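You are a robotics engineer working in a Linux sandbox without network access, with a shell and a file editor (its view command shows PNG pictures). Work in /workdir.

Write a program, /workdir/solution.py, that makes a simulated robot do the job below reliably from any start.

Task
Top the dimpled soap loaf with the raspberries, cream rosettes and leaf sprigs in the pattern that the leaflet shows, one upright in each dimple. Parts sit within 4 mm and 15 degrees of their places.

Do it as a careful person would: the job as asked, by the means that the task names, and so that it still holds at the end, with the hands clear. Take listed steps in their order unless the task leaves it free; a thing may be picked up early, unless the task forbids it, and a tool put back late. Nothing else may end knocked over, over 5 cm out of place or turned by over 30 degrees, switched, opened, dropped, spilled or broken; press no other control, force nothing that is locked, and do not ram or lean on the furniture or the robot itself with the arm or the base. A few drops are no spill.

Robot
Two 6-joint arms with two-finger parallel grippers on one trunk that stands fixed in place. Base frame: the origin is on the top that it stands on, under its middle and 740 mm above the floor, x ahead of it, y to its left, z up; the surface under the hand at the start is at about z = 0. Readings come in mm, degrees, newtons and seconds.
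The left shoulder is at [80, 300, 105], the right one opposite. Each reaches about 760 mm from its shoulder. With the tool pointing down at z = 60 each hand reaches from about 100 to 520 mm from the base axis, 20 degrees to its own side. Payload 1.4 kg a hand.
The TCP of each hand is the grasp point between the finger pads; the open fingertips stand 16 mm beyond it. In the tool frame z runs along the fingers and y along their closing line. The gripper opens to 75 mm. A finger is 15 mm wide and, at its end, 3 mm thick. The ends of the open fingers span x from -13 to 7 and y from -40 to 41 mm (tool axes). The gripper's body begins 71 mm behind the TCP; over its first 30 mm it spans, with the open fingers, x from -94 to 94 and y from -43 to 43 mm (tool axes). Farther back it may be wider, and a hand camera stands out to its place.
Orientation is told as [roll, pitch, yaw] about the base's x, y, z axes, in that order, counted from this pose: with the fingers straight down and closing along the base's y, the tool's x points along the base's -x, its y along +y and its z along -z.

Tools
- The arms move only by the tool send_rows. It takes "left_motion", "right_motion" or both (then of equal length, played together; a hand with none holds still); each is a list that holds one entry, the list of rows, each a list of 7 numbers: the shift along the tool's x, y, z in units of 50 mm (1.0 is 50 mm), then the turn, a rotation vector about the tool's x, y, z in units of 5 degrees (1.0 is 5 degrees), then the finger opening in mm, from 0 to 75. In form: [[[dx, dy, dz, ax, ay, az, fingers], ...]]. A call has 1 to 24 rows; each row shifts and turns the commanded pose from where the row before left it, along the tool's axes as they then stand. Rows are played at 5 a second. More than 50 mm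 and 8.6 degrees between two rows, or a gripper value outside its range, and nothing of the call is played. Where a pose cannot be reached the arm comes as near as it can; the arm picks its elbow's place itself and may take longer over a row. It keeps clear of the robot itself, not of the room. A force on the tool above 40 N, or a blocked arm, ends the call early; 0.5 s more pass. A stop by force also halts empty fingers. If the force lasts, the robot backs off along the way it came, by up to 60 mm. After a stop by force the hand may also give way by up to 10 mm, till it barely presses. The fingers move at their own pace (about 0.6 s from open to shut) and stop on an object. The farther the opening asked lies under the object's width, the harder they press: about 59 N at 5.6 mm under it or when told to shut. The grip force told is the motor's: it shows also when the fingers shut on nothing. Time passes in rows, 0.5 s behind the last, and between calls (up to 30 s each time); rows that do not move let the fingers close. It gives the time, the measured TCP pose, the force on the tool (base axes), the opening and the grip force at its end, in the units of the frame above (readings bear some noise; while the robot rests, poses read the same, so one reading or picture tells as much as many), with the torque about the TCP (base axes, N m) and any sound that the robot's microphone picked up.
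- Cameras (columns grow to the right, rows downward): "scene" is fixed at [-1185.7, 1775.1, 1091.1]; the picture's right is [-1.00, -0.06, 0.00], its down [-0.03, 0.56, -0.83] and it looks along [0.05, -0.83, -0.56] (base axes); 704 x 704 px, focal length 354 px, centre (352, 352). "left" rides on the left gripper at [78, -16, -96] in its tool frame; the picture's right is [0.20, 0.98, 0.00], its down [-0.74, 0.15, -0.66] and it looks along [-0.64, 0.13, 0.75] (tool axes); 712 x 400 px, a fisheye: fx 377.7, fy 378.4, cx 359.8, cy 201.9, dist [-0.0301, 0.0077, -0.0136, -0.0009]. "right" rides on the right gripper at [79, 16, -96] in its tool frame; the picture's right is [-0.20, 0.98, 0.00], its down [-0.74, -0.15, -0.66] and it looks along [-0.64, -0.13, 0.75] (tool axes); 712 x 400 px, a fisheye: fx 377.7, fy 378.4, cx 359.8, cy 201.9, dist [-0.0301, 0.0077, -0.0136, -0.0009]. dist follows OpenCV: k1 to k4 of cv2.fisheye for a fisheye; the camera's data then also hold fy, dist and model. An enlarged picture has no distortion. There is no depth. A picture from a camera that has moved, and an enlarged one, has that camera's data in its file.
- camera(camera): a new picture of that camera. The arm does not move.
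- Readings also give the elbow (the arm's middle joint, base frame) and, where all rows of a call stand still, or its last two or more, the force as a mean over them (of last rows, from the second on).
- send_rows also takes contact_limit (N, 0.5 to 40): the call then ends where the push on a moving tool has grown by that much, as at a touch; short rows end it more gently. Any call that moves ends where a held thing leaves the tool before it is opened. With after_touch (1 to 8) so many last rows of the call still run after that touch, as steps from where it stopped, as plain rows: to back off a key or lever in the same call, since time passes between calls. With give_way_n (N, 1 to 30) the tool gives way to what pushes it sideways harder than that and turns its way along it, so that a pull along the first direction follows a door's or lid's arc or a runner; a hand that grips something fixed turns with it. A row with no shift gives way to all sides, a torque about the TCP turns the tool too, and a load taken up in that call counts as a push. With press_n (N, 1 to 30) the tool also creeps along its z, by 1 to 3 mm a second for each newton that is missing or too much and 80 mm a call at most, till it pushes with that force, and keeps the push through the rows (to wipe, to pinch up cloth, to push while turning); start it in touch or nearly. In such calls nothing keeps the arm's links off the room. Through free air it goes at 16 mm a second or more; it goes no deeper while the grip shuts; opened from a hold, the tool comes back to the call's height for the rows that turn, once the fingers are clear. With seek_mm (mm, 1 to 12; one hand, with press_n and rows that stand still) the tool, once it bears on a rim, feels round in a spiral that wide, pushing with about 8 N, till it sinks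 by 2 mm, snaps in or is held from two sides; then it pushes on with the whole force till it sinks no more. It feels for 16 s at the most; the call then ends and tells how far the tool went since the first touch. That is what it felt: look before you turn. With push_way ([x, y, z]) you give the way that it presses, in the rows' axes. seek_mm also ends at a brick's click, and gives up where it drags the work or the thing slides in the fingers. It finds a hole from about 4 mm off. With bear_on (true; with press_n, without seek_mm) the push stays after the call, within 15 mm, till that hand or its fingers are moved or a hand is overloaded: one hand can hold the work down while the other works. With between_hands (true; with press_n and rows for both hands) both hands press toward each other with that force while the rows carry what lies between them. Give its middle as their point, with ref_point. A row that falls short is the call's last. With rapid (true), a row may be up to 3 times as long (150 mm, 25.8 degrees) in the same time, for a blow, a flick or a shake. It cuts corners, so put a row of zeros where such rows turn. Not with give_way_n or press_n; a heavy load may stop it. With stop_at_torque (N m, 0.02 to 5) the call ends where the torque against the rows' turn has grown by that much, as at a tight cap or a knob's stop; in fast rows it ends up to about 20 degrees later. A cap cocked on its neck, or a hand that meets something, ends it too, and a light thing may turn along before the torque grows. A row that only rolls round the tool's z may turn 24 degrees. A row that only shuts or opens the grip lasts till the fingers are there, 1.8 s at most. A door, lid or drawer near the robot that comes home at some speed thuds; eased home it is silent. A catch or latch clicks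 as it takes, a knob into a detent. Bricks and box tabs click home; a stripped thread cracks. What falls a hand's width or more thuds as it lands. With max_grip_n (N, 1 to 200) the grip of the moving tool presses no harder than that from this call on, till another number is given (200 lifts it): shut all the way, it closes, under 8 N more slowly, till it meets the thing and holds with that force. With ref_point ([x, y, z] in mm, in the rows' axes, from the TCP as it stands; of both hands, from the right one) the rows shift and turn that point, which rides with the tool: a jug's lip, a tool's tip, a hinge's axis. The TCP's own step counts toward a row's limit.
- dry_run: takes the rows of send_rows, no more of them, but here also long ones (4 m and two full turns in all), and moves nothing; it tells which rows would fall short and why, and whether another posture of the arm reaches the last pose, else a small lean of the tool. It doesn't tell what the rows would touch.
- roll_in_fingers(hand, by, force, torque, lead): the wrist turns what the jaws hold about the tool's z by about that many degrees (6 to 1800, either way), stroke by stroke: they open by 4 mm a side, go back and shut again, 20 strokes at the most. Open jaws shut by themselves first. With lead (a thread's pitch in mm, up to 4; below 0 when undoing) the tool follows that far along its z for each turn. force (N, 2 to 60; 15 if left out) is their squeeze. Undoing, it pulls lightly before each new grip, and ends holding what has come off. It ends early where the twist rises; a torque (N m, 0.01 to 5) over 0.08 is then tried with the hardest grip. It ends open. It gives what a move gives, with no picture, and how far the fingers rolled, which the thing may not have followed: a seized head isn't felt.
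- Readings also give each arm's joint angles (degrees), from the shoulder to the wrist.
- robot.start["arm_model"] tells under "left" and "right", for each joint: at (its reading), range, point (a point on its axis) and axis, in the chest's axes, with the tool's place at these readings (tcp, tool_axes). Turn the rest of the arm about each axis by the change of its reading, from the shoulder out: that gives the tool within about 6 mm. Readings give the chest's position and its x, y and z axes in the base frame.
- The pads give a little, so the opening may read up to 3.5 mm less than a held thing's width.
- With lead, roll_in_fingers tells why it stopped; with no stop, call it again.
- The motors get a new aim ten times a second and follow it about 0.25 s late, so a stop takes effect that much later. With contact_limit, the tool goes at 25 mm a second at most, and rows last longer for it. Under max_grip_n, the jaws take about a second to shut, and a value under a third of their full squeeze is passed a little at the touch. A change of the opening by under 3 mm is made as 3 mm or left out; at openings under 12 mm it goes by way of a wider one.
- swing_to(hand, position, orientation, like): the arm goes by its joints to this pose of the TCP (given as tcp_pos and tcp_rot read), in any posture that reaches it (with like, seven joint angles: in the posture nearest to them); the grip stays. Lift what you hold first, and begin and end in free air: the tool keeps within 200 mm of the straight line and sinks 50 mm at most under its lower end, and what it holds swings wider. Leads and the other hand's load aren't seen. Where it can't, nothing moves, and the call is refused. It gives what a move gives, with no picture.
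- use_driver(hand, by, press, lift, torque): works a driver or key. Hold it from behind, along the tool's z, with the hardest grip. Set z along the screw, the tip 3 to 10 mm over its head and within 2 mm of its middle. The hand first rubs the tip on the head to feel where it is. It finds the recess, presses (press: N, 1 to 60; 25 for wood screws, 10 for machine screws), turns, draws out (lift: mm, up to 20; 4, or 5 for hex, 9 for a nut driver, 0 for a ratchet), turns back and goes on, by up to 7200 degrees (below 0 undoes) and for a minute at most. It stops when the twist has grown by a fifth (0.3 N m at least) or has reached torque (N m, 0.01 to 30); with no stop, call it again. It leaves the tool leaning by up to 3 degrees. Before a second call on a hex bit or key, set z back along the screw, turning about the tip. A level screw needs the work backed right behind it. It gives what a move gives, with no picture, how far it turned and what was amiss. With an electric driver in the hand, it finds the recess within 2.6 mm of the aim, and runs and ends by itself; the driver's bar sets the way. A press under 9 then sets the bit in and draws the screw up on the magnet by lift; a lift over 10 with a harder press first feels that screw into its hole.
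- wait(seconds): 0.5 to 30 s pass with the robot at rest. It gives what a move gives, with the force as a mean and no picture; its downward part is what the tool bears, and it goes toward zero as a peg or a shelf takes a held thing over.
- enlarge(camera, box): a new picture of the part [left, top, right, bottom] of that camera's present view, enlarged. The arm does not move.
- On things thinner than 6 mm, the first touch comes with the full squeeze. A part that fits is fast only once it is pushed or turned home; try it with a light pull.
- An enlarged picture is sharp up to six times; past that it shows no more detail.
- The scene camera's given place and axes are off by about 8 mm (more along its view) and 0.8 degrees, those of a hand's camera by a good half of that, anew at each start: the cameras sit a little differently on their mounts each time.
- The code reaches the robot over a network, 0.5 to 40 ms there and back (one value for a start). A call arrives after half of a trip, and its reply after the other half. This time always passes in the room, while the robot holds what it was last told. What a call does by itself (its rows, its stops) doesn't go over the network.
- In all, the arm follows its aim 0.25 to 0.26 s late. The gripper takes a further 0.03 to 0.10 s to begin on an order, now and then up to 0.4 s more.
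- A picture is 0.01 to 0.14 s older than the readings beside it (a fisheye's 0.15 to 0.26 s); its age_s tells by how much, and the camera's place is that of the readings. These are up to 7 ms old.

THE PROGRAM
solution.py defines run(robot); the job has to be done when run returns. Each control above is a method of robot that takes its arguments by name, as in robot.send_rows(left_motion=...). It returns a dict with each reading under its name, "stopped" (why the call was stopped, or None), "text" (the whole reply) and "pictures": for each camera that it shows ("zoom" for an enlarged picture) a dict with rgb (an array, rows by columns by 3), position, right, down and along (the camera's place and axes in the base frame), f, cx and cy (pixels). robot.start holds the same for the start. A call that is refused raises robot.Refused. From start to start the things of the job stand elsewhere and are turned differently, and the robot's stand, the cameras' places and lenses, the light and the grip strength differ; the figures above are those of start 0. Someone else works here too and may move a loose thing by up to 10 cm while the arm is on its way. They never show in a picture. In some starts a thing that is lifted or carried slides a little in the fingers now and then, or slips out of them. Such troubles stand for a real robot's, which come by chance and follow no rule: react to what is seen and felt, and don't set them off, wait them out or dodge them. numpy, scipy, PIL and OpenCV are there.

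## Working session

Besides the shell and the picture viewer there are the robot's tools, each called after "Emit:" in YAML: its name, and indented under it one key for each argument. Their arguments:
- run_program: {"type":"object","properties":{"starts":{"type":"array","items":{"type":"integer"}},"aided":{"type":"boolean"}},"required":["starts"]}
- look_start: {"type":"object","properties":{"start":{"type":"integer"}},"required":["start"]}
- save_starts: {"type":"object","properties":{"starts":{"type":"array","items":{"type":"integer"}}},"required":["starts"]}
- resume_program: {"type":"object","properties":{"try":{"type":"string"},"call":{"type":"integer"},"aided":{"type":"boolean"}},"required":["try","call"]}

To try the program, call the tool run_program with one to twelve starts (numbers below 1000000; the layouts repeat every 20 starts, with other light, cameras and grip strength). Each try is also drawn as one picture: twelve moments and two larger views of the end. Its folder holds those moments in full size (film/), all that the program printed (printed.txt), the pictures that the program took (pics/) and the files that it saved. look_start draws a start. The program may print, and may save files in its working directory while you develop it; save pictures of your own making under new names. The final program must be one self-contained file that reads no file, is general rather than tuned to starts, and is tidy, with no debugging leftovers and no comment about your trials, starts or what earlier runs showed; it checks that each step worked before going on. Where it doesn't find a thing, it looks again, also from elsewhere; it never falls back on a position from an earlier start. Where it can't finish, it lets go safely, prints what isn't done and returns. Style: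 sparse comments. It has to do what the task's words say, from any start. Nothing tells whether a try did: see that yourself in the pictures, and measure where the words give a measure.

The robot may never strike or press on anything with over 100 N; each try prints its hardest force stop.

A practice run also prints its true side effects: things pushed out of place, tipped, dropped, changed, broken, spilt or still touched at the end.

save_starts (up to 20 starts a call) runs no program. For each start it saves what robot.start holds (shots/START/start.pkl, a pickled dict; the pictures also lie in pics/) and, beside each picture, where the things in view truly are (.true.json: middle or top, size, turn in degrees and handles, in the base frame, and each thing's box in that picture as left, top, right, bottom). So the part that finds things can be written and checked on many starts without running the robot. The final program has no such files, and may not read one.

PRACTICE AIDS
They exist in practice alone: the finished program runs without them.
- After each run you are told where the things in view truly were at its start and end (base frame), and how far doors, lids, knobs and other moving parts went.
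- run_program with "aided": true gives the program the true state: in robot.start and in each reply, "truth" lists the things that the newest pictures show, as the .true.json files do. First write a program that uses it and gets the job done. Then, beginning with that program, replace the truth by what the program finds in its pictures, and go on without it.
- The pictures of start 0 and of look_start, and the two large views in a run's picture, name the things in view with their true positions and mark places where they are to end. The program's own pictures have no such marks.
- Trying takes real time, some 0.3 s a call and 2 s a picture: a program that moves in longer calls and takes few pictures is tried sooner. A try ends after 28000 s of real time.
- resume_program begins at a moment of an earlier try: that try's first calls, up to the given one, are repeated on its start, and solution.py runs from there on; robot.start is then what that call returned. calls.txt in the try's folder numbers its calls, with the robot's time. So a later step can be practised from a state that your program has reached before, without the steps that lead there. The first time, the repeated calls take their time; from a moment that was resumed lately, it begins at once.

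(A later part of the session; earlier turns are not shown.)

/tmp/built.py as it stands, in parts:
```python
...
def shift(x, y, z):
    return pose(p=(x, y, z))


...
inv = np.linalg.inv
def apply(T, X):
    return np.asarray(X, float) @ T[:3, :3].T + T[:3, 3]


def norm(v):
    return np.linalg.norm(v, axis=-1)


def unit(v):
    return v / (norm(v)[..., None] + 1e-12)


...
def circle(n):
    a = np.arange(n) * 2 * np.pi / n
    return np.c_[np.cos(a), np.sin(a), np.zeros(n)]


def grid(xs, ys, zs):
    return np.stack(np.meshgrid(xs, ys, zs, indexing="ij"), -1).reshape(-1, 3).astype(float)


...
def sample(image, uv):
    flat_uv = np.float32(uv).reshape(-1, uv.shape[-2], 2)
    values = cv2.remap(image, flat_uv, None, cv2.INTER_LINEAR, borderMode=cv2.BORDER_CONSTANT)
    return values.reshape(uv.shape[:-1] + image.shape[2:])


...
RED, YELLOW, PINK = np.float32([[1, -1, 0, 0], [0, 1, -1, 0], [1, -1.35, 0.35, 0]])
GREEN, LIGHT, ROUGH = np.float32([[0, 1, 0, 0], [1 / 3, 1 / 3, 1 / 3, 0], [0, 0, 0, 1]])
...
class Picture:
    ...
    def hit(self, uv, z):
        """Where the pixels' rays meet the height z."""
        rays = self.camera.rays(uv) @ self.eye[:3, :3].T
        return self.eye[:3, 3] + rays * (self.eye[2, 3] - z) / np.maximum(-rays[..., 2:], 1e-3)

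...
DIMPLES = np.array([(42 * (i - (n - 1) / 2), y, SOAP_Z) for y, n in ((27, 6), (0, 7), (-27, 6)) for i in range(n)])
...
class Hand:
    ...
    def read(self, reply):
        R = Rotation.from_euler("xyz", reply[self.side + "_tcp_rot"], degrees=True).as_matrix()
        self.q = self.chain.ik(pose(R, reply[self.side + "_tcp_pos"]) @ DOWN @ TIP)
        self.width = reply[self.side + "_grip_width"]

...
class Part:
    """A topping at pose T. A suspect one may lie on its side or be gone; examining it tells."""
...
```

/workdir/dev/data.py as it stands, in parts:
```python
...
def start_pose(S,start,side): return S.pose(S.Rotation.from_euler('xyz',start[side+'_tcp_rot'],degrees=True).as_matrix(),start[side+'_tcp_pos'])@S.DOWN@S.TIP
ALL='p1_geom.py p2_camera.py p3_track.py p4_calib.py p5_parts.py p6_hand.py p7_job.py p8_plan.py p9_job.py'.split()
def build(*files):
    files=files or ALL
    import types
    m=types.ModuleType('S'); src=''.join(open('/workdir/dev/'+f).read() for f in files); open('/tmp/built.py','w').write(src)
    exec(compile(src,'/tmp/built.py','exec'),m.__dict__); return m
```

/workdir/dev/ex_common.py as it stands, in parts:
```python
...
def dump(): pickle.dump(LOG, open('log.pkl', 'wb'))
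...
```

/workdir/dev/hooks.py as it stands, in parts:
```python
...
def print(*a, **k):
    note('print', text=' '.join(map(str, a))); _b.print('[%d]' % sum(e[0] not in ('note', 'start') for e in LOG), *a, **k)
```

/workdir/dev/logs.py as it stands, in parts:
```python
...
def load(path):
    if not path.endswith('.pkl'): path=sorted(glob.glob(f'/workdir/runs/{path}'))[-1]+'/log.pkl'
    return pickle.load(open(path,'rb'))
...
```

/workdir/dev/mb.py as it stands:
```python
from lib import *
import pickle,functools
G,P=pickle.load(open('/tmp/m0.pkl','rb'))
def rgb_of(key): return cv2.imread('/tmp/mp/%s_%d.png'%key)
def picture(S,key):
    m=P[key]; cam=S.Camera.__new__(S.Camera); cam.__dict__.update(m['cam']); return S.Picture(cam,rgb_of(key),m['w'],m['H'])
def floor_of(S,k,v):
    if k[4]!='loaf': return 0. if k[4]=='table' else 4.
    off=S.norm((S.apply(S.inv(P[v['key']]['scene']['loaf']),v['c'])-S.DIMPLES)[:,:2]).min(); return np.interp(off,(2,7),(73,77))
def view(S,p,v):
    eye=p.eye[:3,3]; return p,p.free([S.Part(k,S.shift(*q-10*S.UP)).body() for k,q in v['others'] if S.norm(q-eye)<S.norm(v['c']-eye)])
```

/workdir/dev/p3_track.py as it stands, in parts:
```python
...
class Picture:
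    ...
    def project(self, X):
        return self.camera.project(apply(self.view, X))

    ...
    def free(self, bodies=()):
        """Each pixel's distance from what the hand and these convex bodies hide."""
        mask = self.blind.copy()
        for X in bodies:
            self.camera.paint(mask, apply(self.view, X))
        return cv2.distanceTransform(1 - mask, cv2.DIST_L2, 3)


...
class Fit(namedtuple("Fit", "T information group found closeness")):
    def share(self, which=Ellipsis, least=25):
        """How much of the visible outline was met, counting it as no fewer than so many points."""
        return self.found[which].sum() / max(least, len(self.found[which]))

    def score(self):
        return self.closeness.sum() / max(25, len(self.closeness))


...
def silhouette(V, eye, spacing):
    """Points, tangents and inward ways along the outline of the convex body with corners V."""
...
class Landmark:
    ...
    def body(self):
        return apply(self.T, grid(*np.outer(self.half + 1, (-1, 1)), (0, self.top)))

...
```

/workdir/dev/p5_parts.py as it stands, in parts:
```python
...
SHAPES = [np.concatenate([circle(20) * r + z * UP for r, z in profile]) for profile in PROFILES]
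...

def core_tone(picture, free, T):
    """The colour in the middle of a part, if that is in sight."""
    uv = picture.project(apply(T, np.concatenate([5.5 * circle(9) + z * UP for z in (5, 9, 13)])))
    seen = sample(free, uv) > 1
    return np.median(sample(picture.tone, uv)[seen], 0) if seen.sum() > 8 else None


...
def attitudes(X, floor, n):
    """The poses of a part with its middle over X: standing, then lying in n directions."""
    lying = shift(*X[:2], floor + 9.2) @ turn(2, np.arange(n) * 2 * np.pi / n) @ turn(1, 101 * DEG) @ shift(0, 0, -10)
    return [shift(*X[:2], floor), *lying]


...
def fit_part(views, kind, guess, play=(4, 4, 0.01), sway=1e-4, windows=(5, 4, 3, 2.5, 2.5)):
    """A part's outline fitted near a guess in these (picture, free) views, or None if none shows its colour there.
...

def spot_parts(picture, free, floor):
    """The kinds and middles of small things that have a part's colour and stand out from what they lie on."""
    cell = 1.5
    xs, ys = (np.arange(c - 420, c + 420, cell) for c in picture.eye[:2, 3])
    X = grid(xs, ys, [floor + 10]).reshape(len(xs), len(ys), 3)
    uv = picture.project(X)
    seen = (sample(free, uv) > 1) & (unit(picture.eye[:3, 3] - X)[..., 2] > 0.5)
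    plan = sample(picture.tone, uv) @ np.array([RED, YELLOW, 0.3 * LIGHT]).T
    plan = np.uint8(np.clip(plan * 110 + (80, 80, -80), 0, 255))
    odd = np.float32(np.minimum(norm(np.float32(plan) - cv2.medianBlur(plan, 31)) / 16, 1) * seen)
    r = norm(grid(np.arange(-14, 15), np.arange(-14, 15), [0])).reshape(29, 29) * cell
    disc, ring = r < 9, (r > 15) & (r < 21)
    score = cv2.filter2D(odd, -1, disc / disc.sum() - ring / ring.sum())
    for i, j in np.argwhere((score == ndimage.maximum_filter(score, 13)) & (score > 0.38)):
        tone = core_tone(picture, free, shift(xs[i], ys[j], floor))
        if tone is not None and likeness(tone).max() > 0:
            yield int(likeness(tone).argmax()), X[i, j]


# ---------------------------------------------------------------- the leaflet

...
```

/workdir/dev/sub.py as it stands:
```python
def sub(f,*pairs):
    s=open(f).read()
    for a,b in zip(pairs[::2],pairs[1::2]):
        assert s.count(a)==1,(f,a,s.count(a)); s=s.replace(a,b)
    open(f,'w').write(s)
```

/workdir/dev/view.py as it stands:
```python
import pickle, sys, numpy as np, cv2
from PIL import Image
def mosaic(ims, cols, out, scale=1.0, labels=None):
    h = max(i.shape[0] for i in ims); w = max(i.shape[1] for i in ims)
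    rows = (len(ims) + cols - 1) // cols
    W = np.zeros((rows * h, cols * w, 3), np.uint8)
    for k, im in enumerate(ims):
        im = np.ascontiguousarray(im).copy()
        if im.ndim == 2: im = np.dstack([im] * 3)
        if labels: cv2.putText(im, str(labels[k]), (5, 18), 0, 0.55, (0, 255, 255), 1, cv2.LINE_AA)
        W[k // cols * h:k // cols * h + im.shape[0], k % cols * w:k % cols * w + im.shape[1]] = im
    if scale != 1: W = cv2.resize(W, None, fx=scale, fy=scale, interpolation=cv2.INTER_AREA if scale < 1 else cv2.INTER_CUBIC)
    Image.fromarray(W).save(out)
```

```bash
cd /workdir/dev; cat > m3.py <<'EOF'
"""spotting benchmark"""
from mb import *
import collections,sys
S=build(); np.set_printoptions(precision=2,sign=' '); old=S.spot_parts
def likeness(tone):
    red,yellow,rough=tone@S.RED,tone@S.YELLOW,0.2*(tone@S.ROUGH-0.5); green=yellow-0.6*red-0.275
    return np.min([[red-0.6,1.3-red,0.3-yellow,1+0*red,rough],[red+0.1,0.2-red,yellow-red/2-0.08,-green,rough],[red+0.22,0.2-red,green,1+0*red,rough]],1)
def new(picture,free,floor,least=0.25):
    cell=1.5; xs,ys=(np.arange(c-420,c+420,cell) for c in picture.eye[:2,3])
    X=S.grid(xs,ys,[floor+10]).reshape(len(xs),len(ys),3); uv=picture.project(X)
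    seen=(S.sample(free,uv)>1)&(S.unit(picture.eye[:3,3]-X)[...,2]>0.5)
    r=S.norm(S.grid(np.arange(-14,15),np.arange(-14,15),[0])).reshape(29,29)*cell; disc,ring=r<9,(r>14)&(r<20)
    like=np.clip(likeness(S.sample(picture.tone,uv))/0.06+0.5,0,1)*seen
    scores=np.array([cv2.filter2D(np.float32(l),-1,disc/disc.sum()-ring/ring.sum()) for l in like]); score=scores.max(0)
    for i,j in np.argwhere((score==S.ndimage.maximum_filter(score,13))&(score>least)): yield int(scores[:,i,j].argmax()),X[i,j],score[i,j]
by=collections.defaultdict(list)
for k,V in G.items():
    for v in V: by[v['key']].append((k,v))
stray=lambda k:k[4]=='table' or k[3]>40 or (k[4]=='white')!=(k[1]==0) and k[4]!='loaf' or (k[4]=='loaf' and k[2][2]>(85,86,88)[k[1]])
keys=[key for key,V in by.items() if 'survey' in V[0][1]['where'] and any(stray(k) for k,v in V)][int(sys.argv[1])::6]
R=collections.defaultdict(list); PH=collections.defaultdict(list)
for key in keys:
    p=picture(S,key); sc=P[key]['scene']; loaf=sc['loaf']; L=S.inv(loaf)
    base=[S.grid((-45,45),(-45,45),(0,60))]+[S.grid((38,122),(y-105,y+105),(0,25)) for y in(-300,300)]+[S.apply(sc['card'],S.CARD)]
    tops=[S.Part(k,loaf@S.shift(*S.DIMPLES[i]-4*S.UP)) for i,k in sc['topped'].items()]
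    tall=p.free(base+[S.apply(loaf,S.grid((-167,167),(-55,55),(0,82)))]+[t.body() for t in tops])
    mine=[v['c'] for k,v in by[key] if k[4]=='loaf' and stray(k)]
    top=p.free([t.body() for t in tops if all(S.norm(t.middle-c)>12 for c in mine)]+[S.apply(loaf,s+S.grid((-9,9),(-9,9),(0,10))) for s in S.STARS])
    real=[v['c'] for k,v in by[key]]+[o[1] for k,v in by[key] for o in v['others']]+[S.apply(T,10*S.UP) for k,T in sc['loose']]+[t.middle for t in tops]
    for name,fn in (('old',old),('new',new)):
        found=[(*x,1)[:3] for x in fn(p,tall,4)]+[(*x,1)[:3] for x in fn(p,top,77) if np.all(np.abs(S.apply(L,x[1])[:2])<S.INNER-5) and 'loaf' in P[key]['shows']]
        for k,v in by[key]:
            if k[4]=='loaf' and (not stray(k) or 'loaf' not in P[key]['shows']): continue
            if S.sample(top if k[4]=='loaf' else tall,p.project(v['c']+8*S.circle(8))).min()<1 or v['angle']>55: continue
            m=[(s,S.norm((p.hit(p.project(X),v['c'][2])-v['c'])[:2])) for kind,X,s in found if kind==k[1] and abs(X[2]-v['c'][2])<20]; m=[x for x in m if x[1]<12]
            R[k[4],'RWL'[k[1]],name].append(max(m) if m else (0,np.nan))
        for kind,X,s in found:
            if S.norm(X-p.eye[:3,3])<300 and all(S.norm(X-c)>18 for c in real): PH[name,kind,X[2]>60].append(s)
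for k in sorted(R):
    A=np.array(R[k]); print(k,len(A),'recall %.2f'%(A[:,0]>0).mean(),'score',np.percentile(A[:,0],[5,15,50]),'err',np.nanpercentile(A[:,1],[50,90]))
print(len(keys))
for k in sorted(PH): print(k,len(PH[k]),np.percentile(PH[k],[50,80,95,100]))
EOF
time timeout 570 python m3.py 0
```

```text
('blue', 'L', 'new') 6 recall 1.00 score [ 0.88  0.90  0.93] err [ 3.07  3.66]
('blue', 'L', 'old') 6 recall 0.83 score [ 0.25  0.75  1.00] err [ 5.76  8.61]
('blue', 'R', 'new') 5 recall 1.00 score [ 0.99  0.99  1.00] err [ 1.73  3.37]
('blue', 'R', 'old') 5 recall 1.00 score [ 1.00  1.00  1.00] err [ 3.71  4.48]
('blue', 'W', 'new') 8 recall 1.00 score [ 0.88  0.93  0.95] err [ 1.91  3.27]
('blue', 'W', 'old') 8 recall 1.00 score [ 1.00  1.00  1.00] err [ 2.00  9.44]
('loaf', 'L', 'new') 4 recall 1.00 score [ 0.89  0.89  0.92] err [ 2.03  3.00]
('loaf', 'L', 'old') 4 recall 0.25 score [ 0.00  0.00  0.00] err [ 7.21  7.21]
('loaf', 'R', 'new') 17 recall 1.00 score [ 0.83  0.86  0.98] err [ 2.27  5.51]
('loaf', 'R', 'old') 17 recall 0.59 score [ 0.00  0.00  1.00] err [  5.66  10.18]
('loaf', 'W', 'new') 27 recall 1.00 score [ 0.73  0.77  0.89] err [ 2.06  6.54]
('loaf', 'W', 'old') 27 recall 0.44 score [ 0.00  0.00  0.00] err [ 3.03  5.04]
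('table', 'L', 'new') 9 recall 1.00 score [ 0.78  0.80  0.89] err [ 5.63  6.93]
('table', 'L', 'old') 9 recall 0.78 score [ 0.00  0.20  1.00] err [ 4.22  9.96]
('table', 'R', 'new') 17 recall 1.00 score [ 0.92  0.96  1.00] err [ 1.77  4.92]
('table', 'R', 'old') 17 recall 1.00 score [ 1.00  1.00  1.00] err [ 3.20  5.71]
('table', 'W', 'new') 37 recall 0.92 score [ 0.00  0.75  0.90] err [ 3.55  6.97]
('table', 'W', 'old') 37 recall 0.89 score [ 0.00  1.00  1.00] err [ 2.77  6.70]
('white', 'R', 'new') 36 recall 1.00 score [ 0.94  0.97  0.99] err [ 1.98  3.75]
('white', 'R', 'old') 36 recall 1.00 score [ 1.00  1.00  1.00] err [ 3.23  7.91]
('white', 'W', 'new') 6 recall 1.00 score [ 0.89  0.90  0.93] err [ 3.08  6.37]
('white', 'W', 'old') 6 recall 0.67 score [ 0.00  0.00  1.00] err [ 4.14  5.70]
112
('new', 1, np.False_) 157 [ 0.34  0.52  0.67  0.83]
('new', 1, np.True_) 4 [ 0.25  0.25  0.25  0.25]
('new', 2, np.True_) 8 [ 0.58  0.86  0.87  0.87]
('old', 0, np.True_) 1 [ 1.00  1.00  1.00  1.00]
('old', 1, np.False_) 197 [ 1.00  1.00  1.00  1.00]
('old', 1, np.True_) 4 [ 1.00  1.00  1.00  1.00]
('old', 2, np.False_) 2 [ 1.00  1.00  1.00  1.00]
('old', 2, np.True_) 3 [ 1.00  1.00  1.00  1.00]
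real	0m45.958s
user	0m44.842s
sys	0m1.846s
```

```bash
cd /workdir/dev; cat > x.py <<'EOF'
from sub import sub
s=open('p5_parts.py').read()
a=s.index('def likeness(tone):'); b=s.index('def core_tone')
s=s[:a]+'''def likeness(tone):
    """How far tones lie within the range of each kind's."""
    red, yellow, rough = tone @ RED, tone @ YELLOW, 0.2 * (tone @ ROUGH - 0.5)
    green = yellow - 0.6 * red - 0.275
    return np.array([np.min([rough, red - 0.6, 1.3 - red, 0.3 - yellow], 0),
                     np.min([rough, red + 0.1, 0.2 - red, yellow - red / 2 - 0.08, -green], 0),
                     np.min([rough, red + 0.22, 0.2 - red, green], 0)])


'''+s[b:]
a=s.index('def spot_parts'); b=s.index('# ---------------------------------------------------------------- the leaflet')
s=s[:a]+'''def spot_parts(picture, free, floor):
    """The kind and the middle of each patch that has a part's tones and size."""
    cell = 1.5
    xs, ys = (np.arange(c - 420, c + 420, cell) for c in picture.eye[:2, 3])
    X = grid(xs, ys, [floor + 10]).reshape(len(xs), len(ys), 3)
    uv = picture.project(X)
    seen = (sample(free, uv) > 1) & (unit(picture.eye[:3, 3] - X)[..., 2] > 0.5)
    plans = np.float32(np.clip(likeness(sample(picture.tone, uv)) / 0.06 + 0.5, 0, 1) * seen)
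    r = norm(grid(np.arange(-14, 15), np.arange(-14, 15), [0])).reshape(29, 29) * cell
    disc, ring = r < 9, (r > 14) & (r < 20)
    scores = np.array([cv2.filter2D(plan, -1, disc / disc.sum() - ring / ring.sum()) for plan in plans])
    peaks = (scores == ndimage.maximum_filter(scores, (5, 13, 13))) & (scores > 0.6)
    return [(int(kind), X[i, j]) for kind, i, j in np.argwhere(peaks)]


'''+s[b:]
open('p5_parts.py','w').write(s)
EOF
python x.py; cat > m4.py <<'EOF'
"""per-view hypothesis scores: m4.py OUT 'setup code' [part]"""
from mb import *
import sys,collections
S=build(); exec(sys.argv[2],S.__dict__); rng=np.random.default_rng(0); out=[]
stray=lambda k:k[4]=='table' or k[3]>40 or (k[4]=='white')!=(k[1]==0) and k[4]!='loaf' or (k[4]=='loaf' and k[2][2]>(85,86,88)[k[1]])
sel=[k for k in sorted(G) if (k[3]>40 or k[3]<5) and (stray(k) or rng.random()<0.12) and eval(os.environ.get('F','1'))]
for k in sel:
    V=[v for v in G[k] if v['dist']<235 and v['angle']<52]; V=[V[i] for i in np.random.default_rng(1).permutation(len(V))[:4]]
    if len(V)<2: continue
    rows=[]
    for v in V:
        p=picture(S,v['key']); vw=view(S,p,v); fl=floor_of(S,k,v); X=v['c']+np.r_[rng.normal(0,1.5,2),0]
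        f=S.fit_part([vw],k[1],S.shift(*X[:2],fl),(6,6,0.01),1e-4,(8,6,4))
        if f is not None: X=S.apply(f.T,10*S.UP)
        F=[S.fit_part([vw],k[1],T) for T in S.attitudes(X,fl,12)]
        rows.append([(0,0,np.nan,np.nan,0) if f is None else (f.score(),f.share(),*(S.apply(f.T,10*S.UP)-v['c'])[:2],np.arctan2(f.T[1,2],f.T[0,2])) for f in F])
    out.append((k,V,np.array(rows)))
pickle.dump(out,open(sys.argv[1],'wb'))
EOF
cat > m5.py <<'EOF'
import pickle,sys,collections,numpy as np
np.set_printoptions(precision=2,suppress=True,linewidth=200,floatmode='fixed',sign=' ')
for f in sys.argv[1:]:
    D=pickle.load(open(f,'rb')); R=collections.defaultdict(list); print(f)
    for k,V,A in D:
        s=A[:,:,0].mean(0); R['RWL'[k[1]],k[4] if k[1]==1 or k[4]=='loaf' else 'low','lie' if k[3]>40 else 'up'].append((s[0]-s[1:].max(),s.max(),A[:,s.argmax(),1].mean()))
    for k in sorted(R):
        A=np.array(R[k]); m=A[:,0]*(1 if k[2]=='up' else -1); print('  %-22s %2d wrong %2d'%(k,len(A),(m<0).sum()),'margin',np.percentile(m,[0,10,50]),'score',np.percentile(A[:,1],[0,50]),'share',np.percentile(A[:,2],[0,50]))
EOF
(timeout 570 python m4.py /tmp/m4a.pkl 'WR=0' & timeout 570 python m4.py /tmp/m4b.pkl 'WR=0.25' ; wait); python m5.py /tmp/m4a.pkl /tmp/m4b.pkl
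```

```text
/tmp/m4a.pkl
  ('L', 'loaf', 'lie')    7 wrong  0 margin [ 0.04  0.04  0.13] score [ 0.51  0.54] share [ 0.70  0.78]
  ('L', 'loaf', 'up')     3 wrong  0 margin [ 0.10  0.10  0.11] score [ 0.61  0.64] share [ 0.90  0.93]
  ('L', 'low', 'lie')     6 wrong  0 margin [ 0.14  0.20  0.31] score [ 0.44  0.68] share [ 0.61  0.94]
  ('L', 'low', 'up')     12 wrong  0 margin [ 0.06  0.09  0.13] score [ 0.52  0.72] share [ 0.77  0.95]
  ('R', 'loaf', 'lie')    2 wrong  0 margin [ 0.10  0.10  0.10] score [ 0.56  0.64] share [ 0.92  0.94]
  ('R', 'loaf', 'up')    19 wrong 11 margin [-0.06 -0.04 -0.01] score [ 0.55  0.68] share [ 0.84  0.94]
  ('R', 'low', 'lie')    16 wrong  1 margin [-0.01  0.03  0.10] score [ 0.62  0.73] share [ 0.87  0.98]
  ('R', 'low', 'up')     28 wrong  5 margin [-0.11 -0.03  0.06] score [ 0.58  0.77] share [ 0.82  0.99]
  ('W', 'blue', 'lie')    2 wrong  0 margin [ 0.24  0.25  0.28] score [ 0.68  0.69] share [ 0.97  0.97]
  ('W', 'blue', 'up')     6 wrong  1 margin [-0.08 -0.03  0.03] score [ 0.60  0.64] share [ 0.93  0.94]
  ('W', 'loaf', 'lie')   15 wrong  0 margin [ 0.05  0.07  0.12] score [ 0.50  0.62] share [ 0.76  0.89]
  ('W', 'loaf', 'up')    16 wrong  1 margin [-0.02  0.02  0.06] score [ 0.52  0.63] share [ 0.82  0.95]
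  ('W', 'table', 'lie')  18 wrong  0 margin [ 0.02  0.05  0.10] score [ 0.24  0.37] share [ 0.56  0.74]
  ('W', 'table', 'up')    8 wrong  6 margin [-0.07 -0.05 -0.02] score [ 0.08  0.21] share [ 0.17  0.58]
  ('W', 'white', 'lie')   3 wrong  0 margin [ 0.04  0.04  0.05] score [ 0.31  0.41] share [ 0.74  0.84]
  ('W', 'white', 'up')    5 wrong  1 margin [-0.03 -0.02  0.01] score [ 0.33  0.50] share [ 0.83  0.88]
/tmp/m4b.pkl
  ('L', 'loaf', 'lie')    7 wrong  0 margin [ 0.03  0.04  0.13] score [ 0.51  0.54] share [ 0.70  0.78]
  ('L', 'loaf', 'up')     3 wrong  0 margin [ 0.10  0.10  0.11] score [ 0.61  0.64] share [ 0.90  0.93]
  ('L', 'low', 'lie')     6 wrong  0 margin [ 0.14  0.21  0.30] score [ 0.42  0.63] share [ 0.60  0.90]
  ('L', 'low', 'up')     12 wrong  0 margin [ 0.06  0.09  0.13] score [ 0.53  0.72] share [ 0.77  0.95]
  ('R', 'loaf', 'lie')    2 wrong  0 margin [ 0.10  0.10  0.10] score [ 0.56  0.64] share [ 0.92  0.94]
  ('R', 'loaf', 'up')    19 wrong 11 margin [-0.06 -0.04 -0.01] score [ 0.55  0.68] share [ 0.84  0.94]
  ('R', 'low', 'lie')    16 wrong  1 margin [-0.01  0.03  0.10] score [ 0.62  0.73] share [ 0.87  0.98]
  ('R', 'low', 'up')     28 wrong  5 margin [-0.11 -0.03  0.06] score [ 0.58  0.77] share [ 0.82  0.99]
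  ('W', 'blue', 'lie')    2 wrong  0 margin [ 0.24  0.25  0.28] score [ 0.68  0.69] share [ 0.97  0.98]
  ('W', 'blue', 'up')     6 wrong  1 margin [-0.08 -0.03  0.03] score [ 0.60  0.64] share [ 0.93  0.94]
  ('W', 'loaf', 'lie')   15 wrong  0 margin [ 0.05  0.07  0.13] score [ 0.52  0.62] share [ 0.82  0.90]
  ('W', 'loaf', 'up')    16 wrong  1 margin [-0.01  0.03  0.06] score [ 0.51  0.62] share [ 0.82  0.95]
  ('W', 'table', 'lie')  18 wrong  0 margin [ 0.01  0.07  0.11] score [ 0.56  0.61] share [ 0.78  0.87]
  ('W', 'table', 'up')    8 wrong  1 margin [-0.06 -0.01  0.06] score [ 0.60  0.66] share [ 0.82  0.91]
  ('W', 'white', 'lie')   3 wrong  0 margin [ 0.05  0.06  0.06] score [ 0.54  0.57] share [ 0.87  0.89]
  ('W', 'white', 'up')    5 wrong  1 margin [-0.06 -0.02  0.05] score [ 0.49  0.64] share [ 0.82  0.92]
```

```bash
cd /workdir/dev; export F='k[1]==0'; (timeout 570 python m4.py /tmp/m4a.pkl 'fit_part.__defaults__=((4,4,3),1e-4,(5,4,3,2.5,2.5))' & timeout 570 python m4.py /tmp/m4b.pkl 'RAGGEDNESS=((0.5,0.7),)' ; wait);  (timeout 570 python m4.py /tmp/m4c.pkl 'SHAPES[0]=SHAPES[0]*(0.96,0.96,1)' & timeout 570 python m4.py /tmp/m4d.pkl 'SHAPES[0]=SHAPES[0]*(1.04,1.04,1)' ; wait); python m5.py /tmp/m4[abcd].pkl
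cat > m6.py <<'EOF'
from mb import *
from view import mosaic
import sys
S=build(); D=pickle.load(open(sys.argv[1],'rb')); ims=[]; labs=[]
def margin(k,A): s=A[:,:,0].mean(0); return (s[0]-s[1:].max())*(1 if k[3]<40 else -1)
for k,V,A in sorted((d for d in D if eval(sys.argv[2],dict(k=d[0]))),key=lambda d:margin(d[0],d[2]))[:6]:
    h=1+A[:,1:,0].mean(0).argmax()
    for v,a in list(zip(V,A))[:3]:
        p=picture(S,v['key']); u=p.project(v['c'])
        for j in (0,h):
            rgb=cv2.resize(cv2.getRectSubPix(rgb_of(v['key']),(90,90),tuple(map(float,np.round(u)+0.5))),None,fx=2.4,fy=2.4,interpolation=cv2.INTER_CUBIC)
            T=S.fit_part([view(S,p,v)],k[1],S.attitudes(v['c']+np.r_[a[j,2:4],0],floor_of(S,k,v),12)[j]).T
            for w in p.project(S.apply(T,S.silhouette(S.SHAPES[k[1]],(S.inv(T)@p.eye)[:3,3],3)[0])): cv2.circle(rgb,tuple(np.round(((w-np.round(u)+44+0.5)*2.4-0.5)*16).astype(int)),14,(0,255,255),-1,cv2.LINE_AA,4)
            ims.append(rgb); labs.append('t%d %.2f'%(k[3],a[j,0]))
mosaic(ims,6,'../pics/v.png',1,labs)
EOF
python m6.py /tmp/m4b.pkl 1
```

```text
/tmp/m4a.pkl
  ('R', 'loaf', 'lie')    2 wrong  0 margin [ 0.07  0.08  0.10] score [ 0.56  0.65] share [ 0.94  0.96]
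  ('R', 'loaf', 'up')    19 wrong  0 margin [ 0.01  0.01  0.07] score [ 0.57  0.76] share [ 0.85  0.98]
  ('R', 'low', 'lie')    16 wrong  0 margin [ 0.03  0.04  0.11] score [ 0.65  0.74] share [ 0.88  0.98]
  ('R', 'low', 'up')     28 wrong  1 margin [-0.00  0.01  0.07] score [ 0.59  0.80] share [ 0.82  1.00]
/tmp/m4b.pkl
  ('R', 'loaf', 'lie')    2 wrong  0 margin [ 0.08  0.09  0.09] score [ 0.51  0.59] share [ 0.86  0.88]
  ('R', 'loaf', 'up')    19 wrong 10 margin [-0.05 -0.04 -0.00] score [ 0.49  0.60] share [ 0.76  0.86]
  ('R', 'low', 'lie')    16 wrong  2 margin [-0.01  0.01  0.10] score [ 0.59  0.66] share [ 0.84  0.93]
  ('R', 'low', 'up')     28 wrong  5 margin [-0.13 -0.02  0.06] score [ 0.52  0.70] share [ 0.77  0.96]
/tmp/m4c.pkl
  ('R', 'loaf', 'lie')    2 wrong  0 margin [ 0.09  0.09  0.10] score [ 0.53  0.62] share [ 0.85  0.86]
  ('R', 'loaf', 'up')    19 wrong 19 margin [-0.15 -0.11 -0.07] score [ 0.50  0.61] share [ 0.78  0.86]
  ('R', 'low', 'lie')    16 wrong  0 margin [ 0.08  0.10  0.12] score [ 0.63  0.68] share [ 0.89  0.95]
  ('R', 'low', 'up')     28 wrong 26 margin [-0.19 -0.11 -0.07] score [ 0.54  0.70] share [ 0.76  0.96]
/tmp/m4d.pkl
  ('R', 'loaf', 'lie')    2 wrong  0 margin [ 0.11  0.11  0.14] score [ 0.61  0.69] share [ 0.97  0.98]
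  ('R', 'loaf', 'up')    19 wrong  1 margin [-0.02  0.02  0.08] score [ 0.57  0.77] share [ 0.87  0.98]
  ('R', 'low', 'lie')    16 wrong  4 margin [-0.02 -0.02  0.05] score [ 0.56  0.67] share [ 0.84  0.95]
  ('R', 'low', 'up')     28 wrong  1 margin [-0.02  0.04  0.09] score [ 0.55  0.72] share [ 0.71  0.99]
```

View /workdir/pics/v.png

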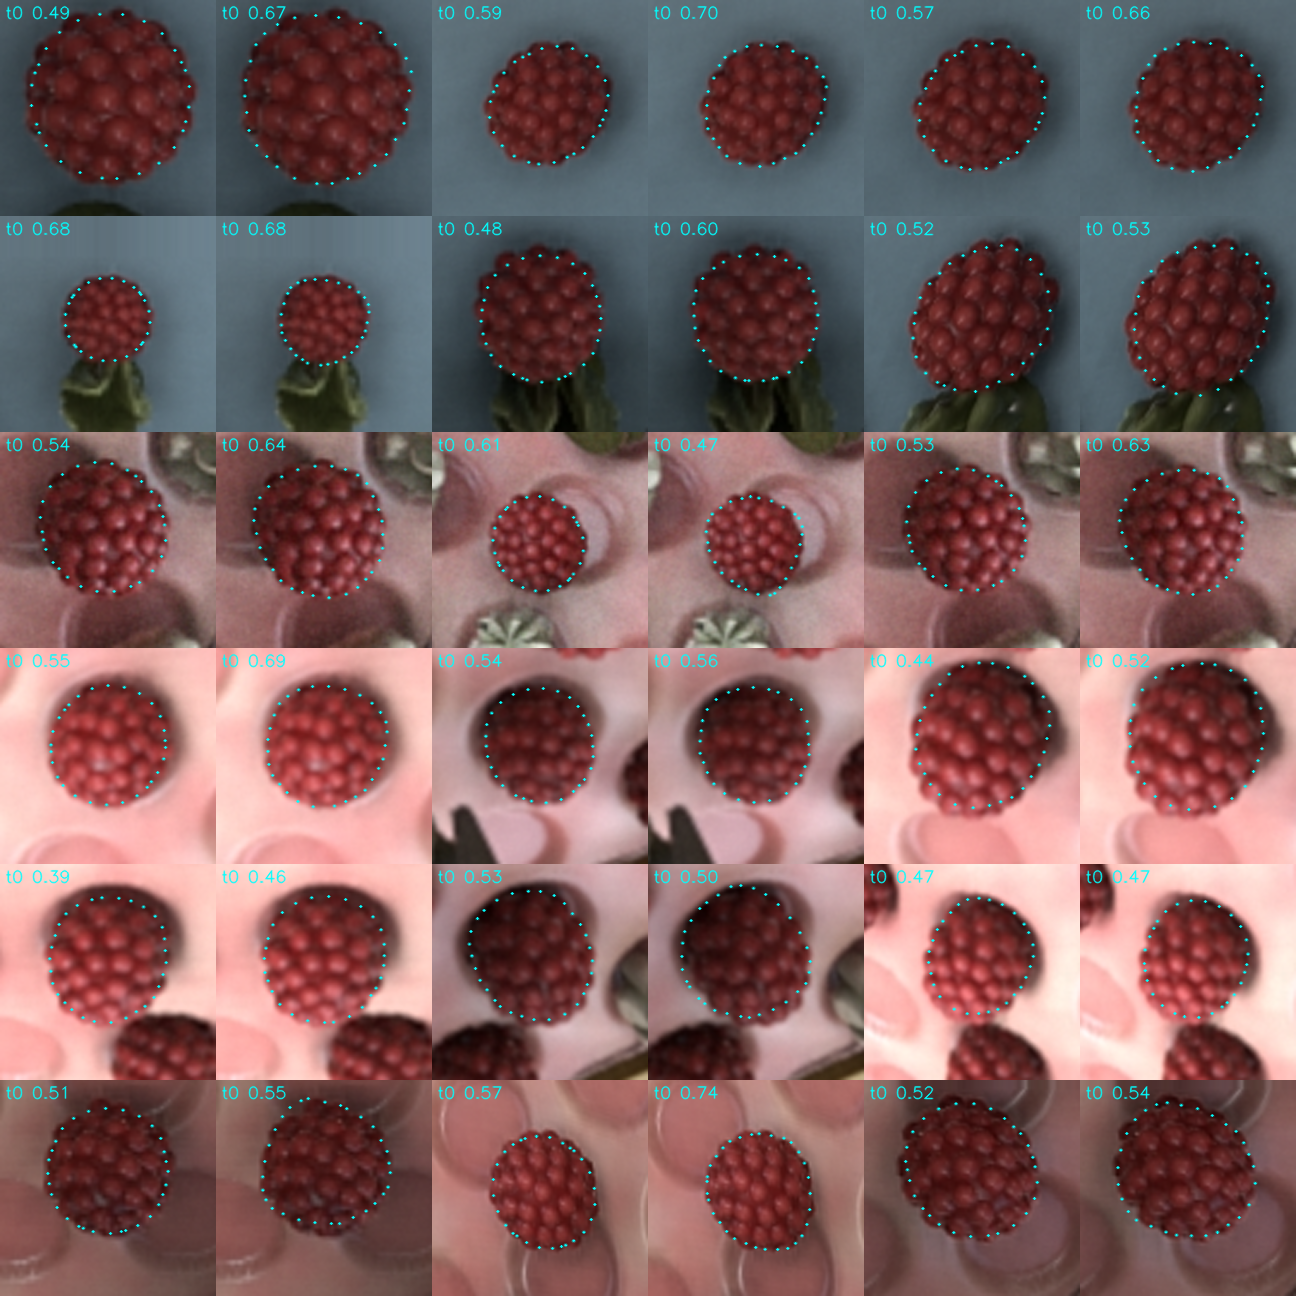

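```bash
cd /workdir; ls; ls dev; cat mk.sh dev/mk.sh 2>/dev/null; wc -l dev/p*.py
```

```text
dev
pics
runs
shots
solution.py
start0
a1.py
a2.py
a3.py
a4.py
a5.py
b1.py
b2.py
c1.py
c10.py
c2.py
c3.py
c4.py
c5.py
c6.py
c7.py
c8.py
c9.py
cam.py
d1.py
d2.py
data.py
e1.py
e2.py
ex1.py
ex10.py
ex2.py
ex3.py
ex4.py
ex5.py
ex6.py
ex7.py
ex8.py
ex9.py
ex_common.py
f1.py
f2.py
f3.py
final.py
fing.pkl
fing.py
fing2.py
g0.py
g1.py
g2.py
g3.py
g4.py
g5.py
h1.py
h2.py
hooks.py
insp.py
k1.py
k2.py
k3.py
k4.py
kin.py
lay.py
lib.py
loaf1.py
logs.py
m0.py
m1.py
m2.py
m3.py
m4.py
m5.py
m6.py
mb.py
mk.sh
mock.py
mounts.pkl
nom.pkl
old
p1_geom.py
p2_camera.py
p3_track.py
p4_calib.py
p5_parts.py
p6_hand.py
p7_job.py
p8_plan.py
p9_job.py
pv.py
rec.py
replay.py
rows.npy
s1.py
sub.py
t1.py
t10.py
t11.py
t12.py
t13.py
t14.py
t15.py
t16.py
t2.py
t3.py
t4.py
t5.py
t6.py
t7.py
t8.py
t9.py
view.py
x.py
y1.py
y2.py
#!/bin/bash
cd /workdir/dev
cat p1_geom.py p2_camera.py p3_track.py p4_calib.py p5_parts.py p6_hand.py p7_job.py p8_plan.py p9_job.py > final.py
if [ "$1" = final ]; then cp final.py ../solution.py; else cat final.py $1 rec.py hooks.py > ../solution.py; fi
  161 dev/p1_geom.py
   65 dev/p2_camera.py
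  255 dev/p3_track.py
   80 dev/p4_calib.py
  147 dev/p5_parts.py
  259 dev/p6_hand.py
  322 dev/p7_job.py
  169 dev/p8_plan.py
  275 dev/p9_job.py
   14 dev/pv.py
 1747 total
```

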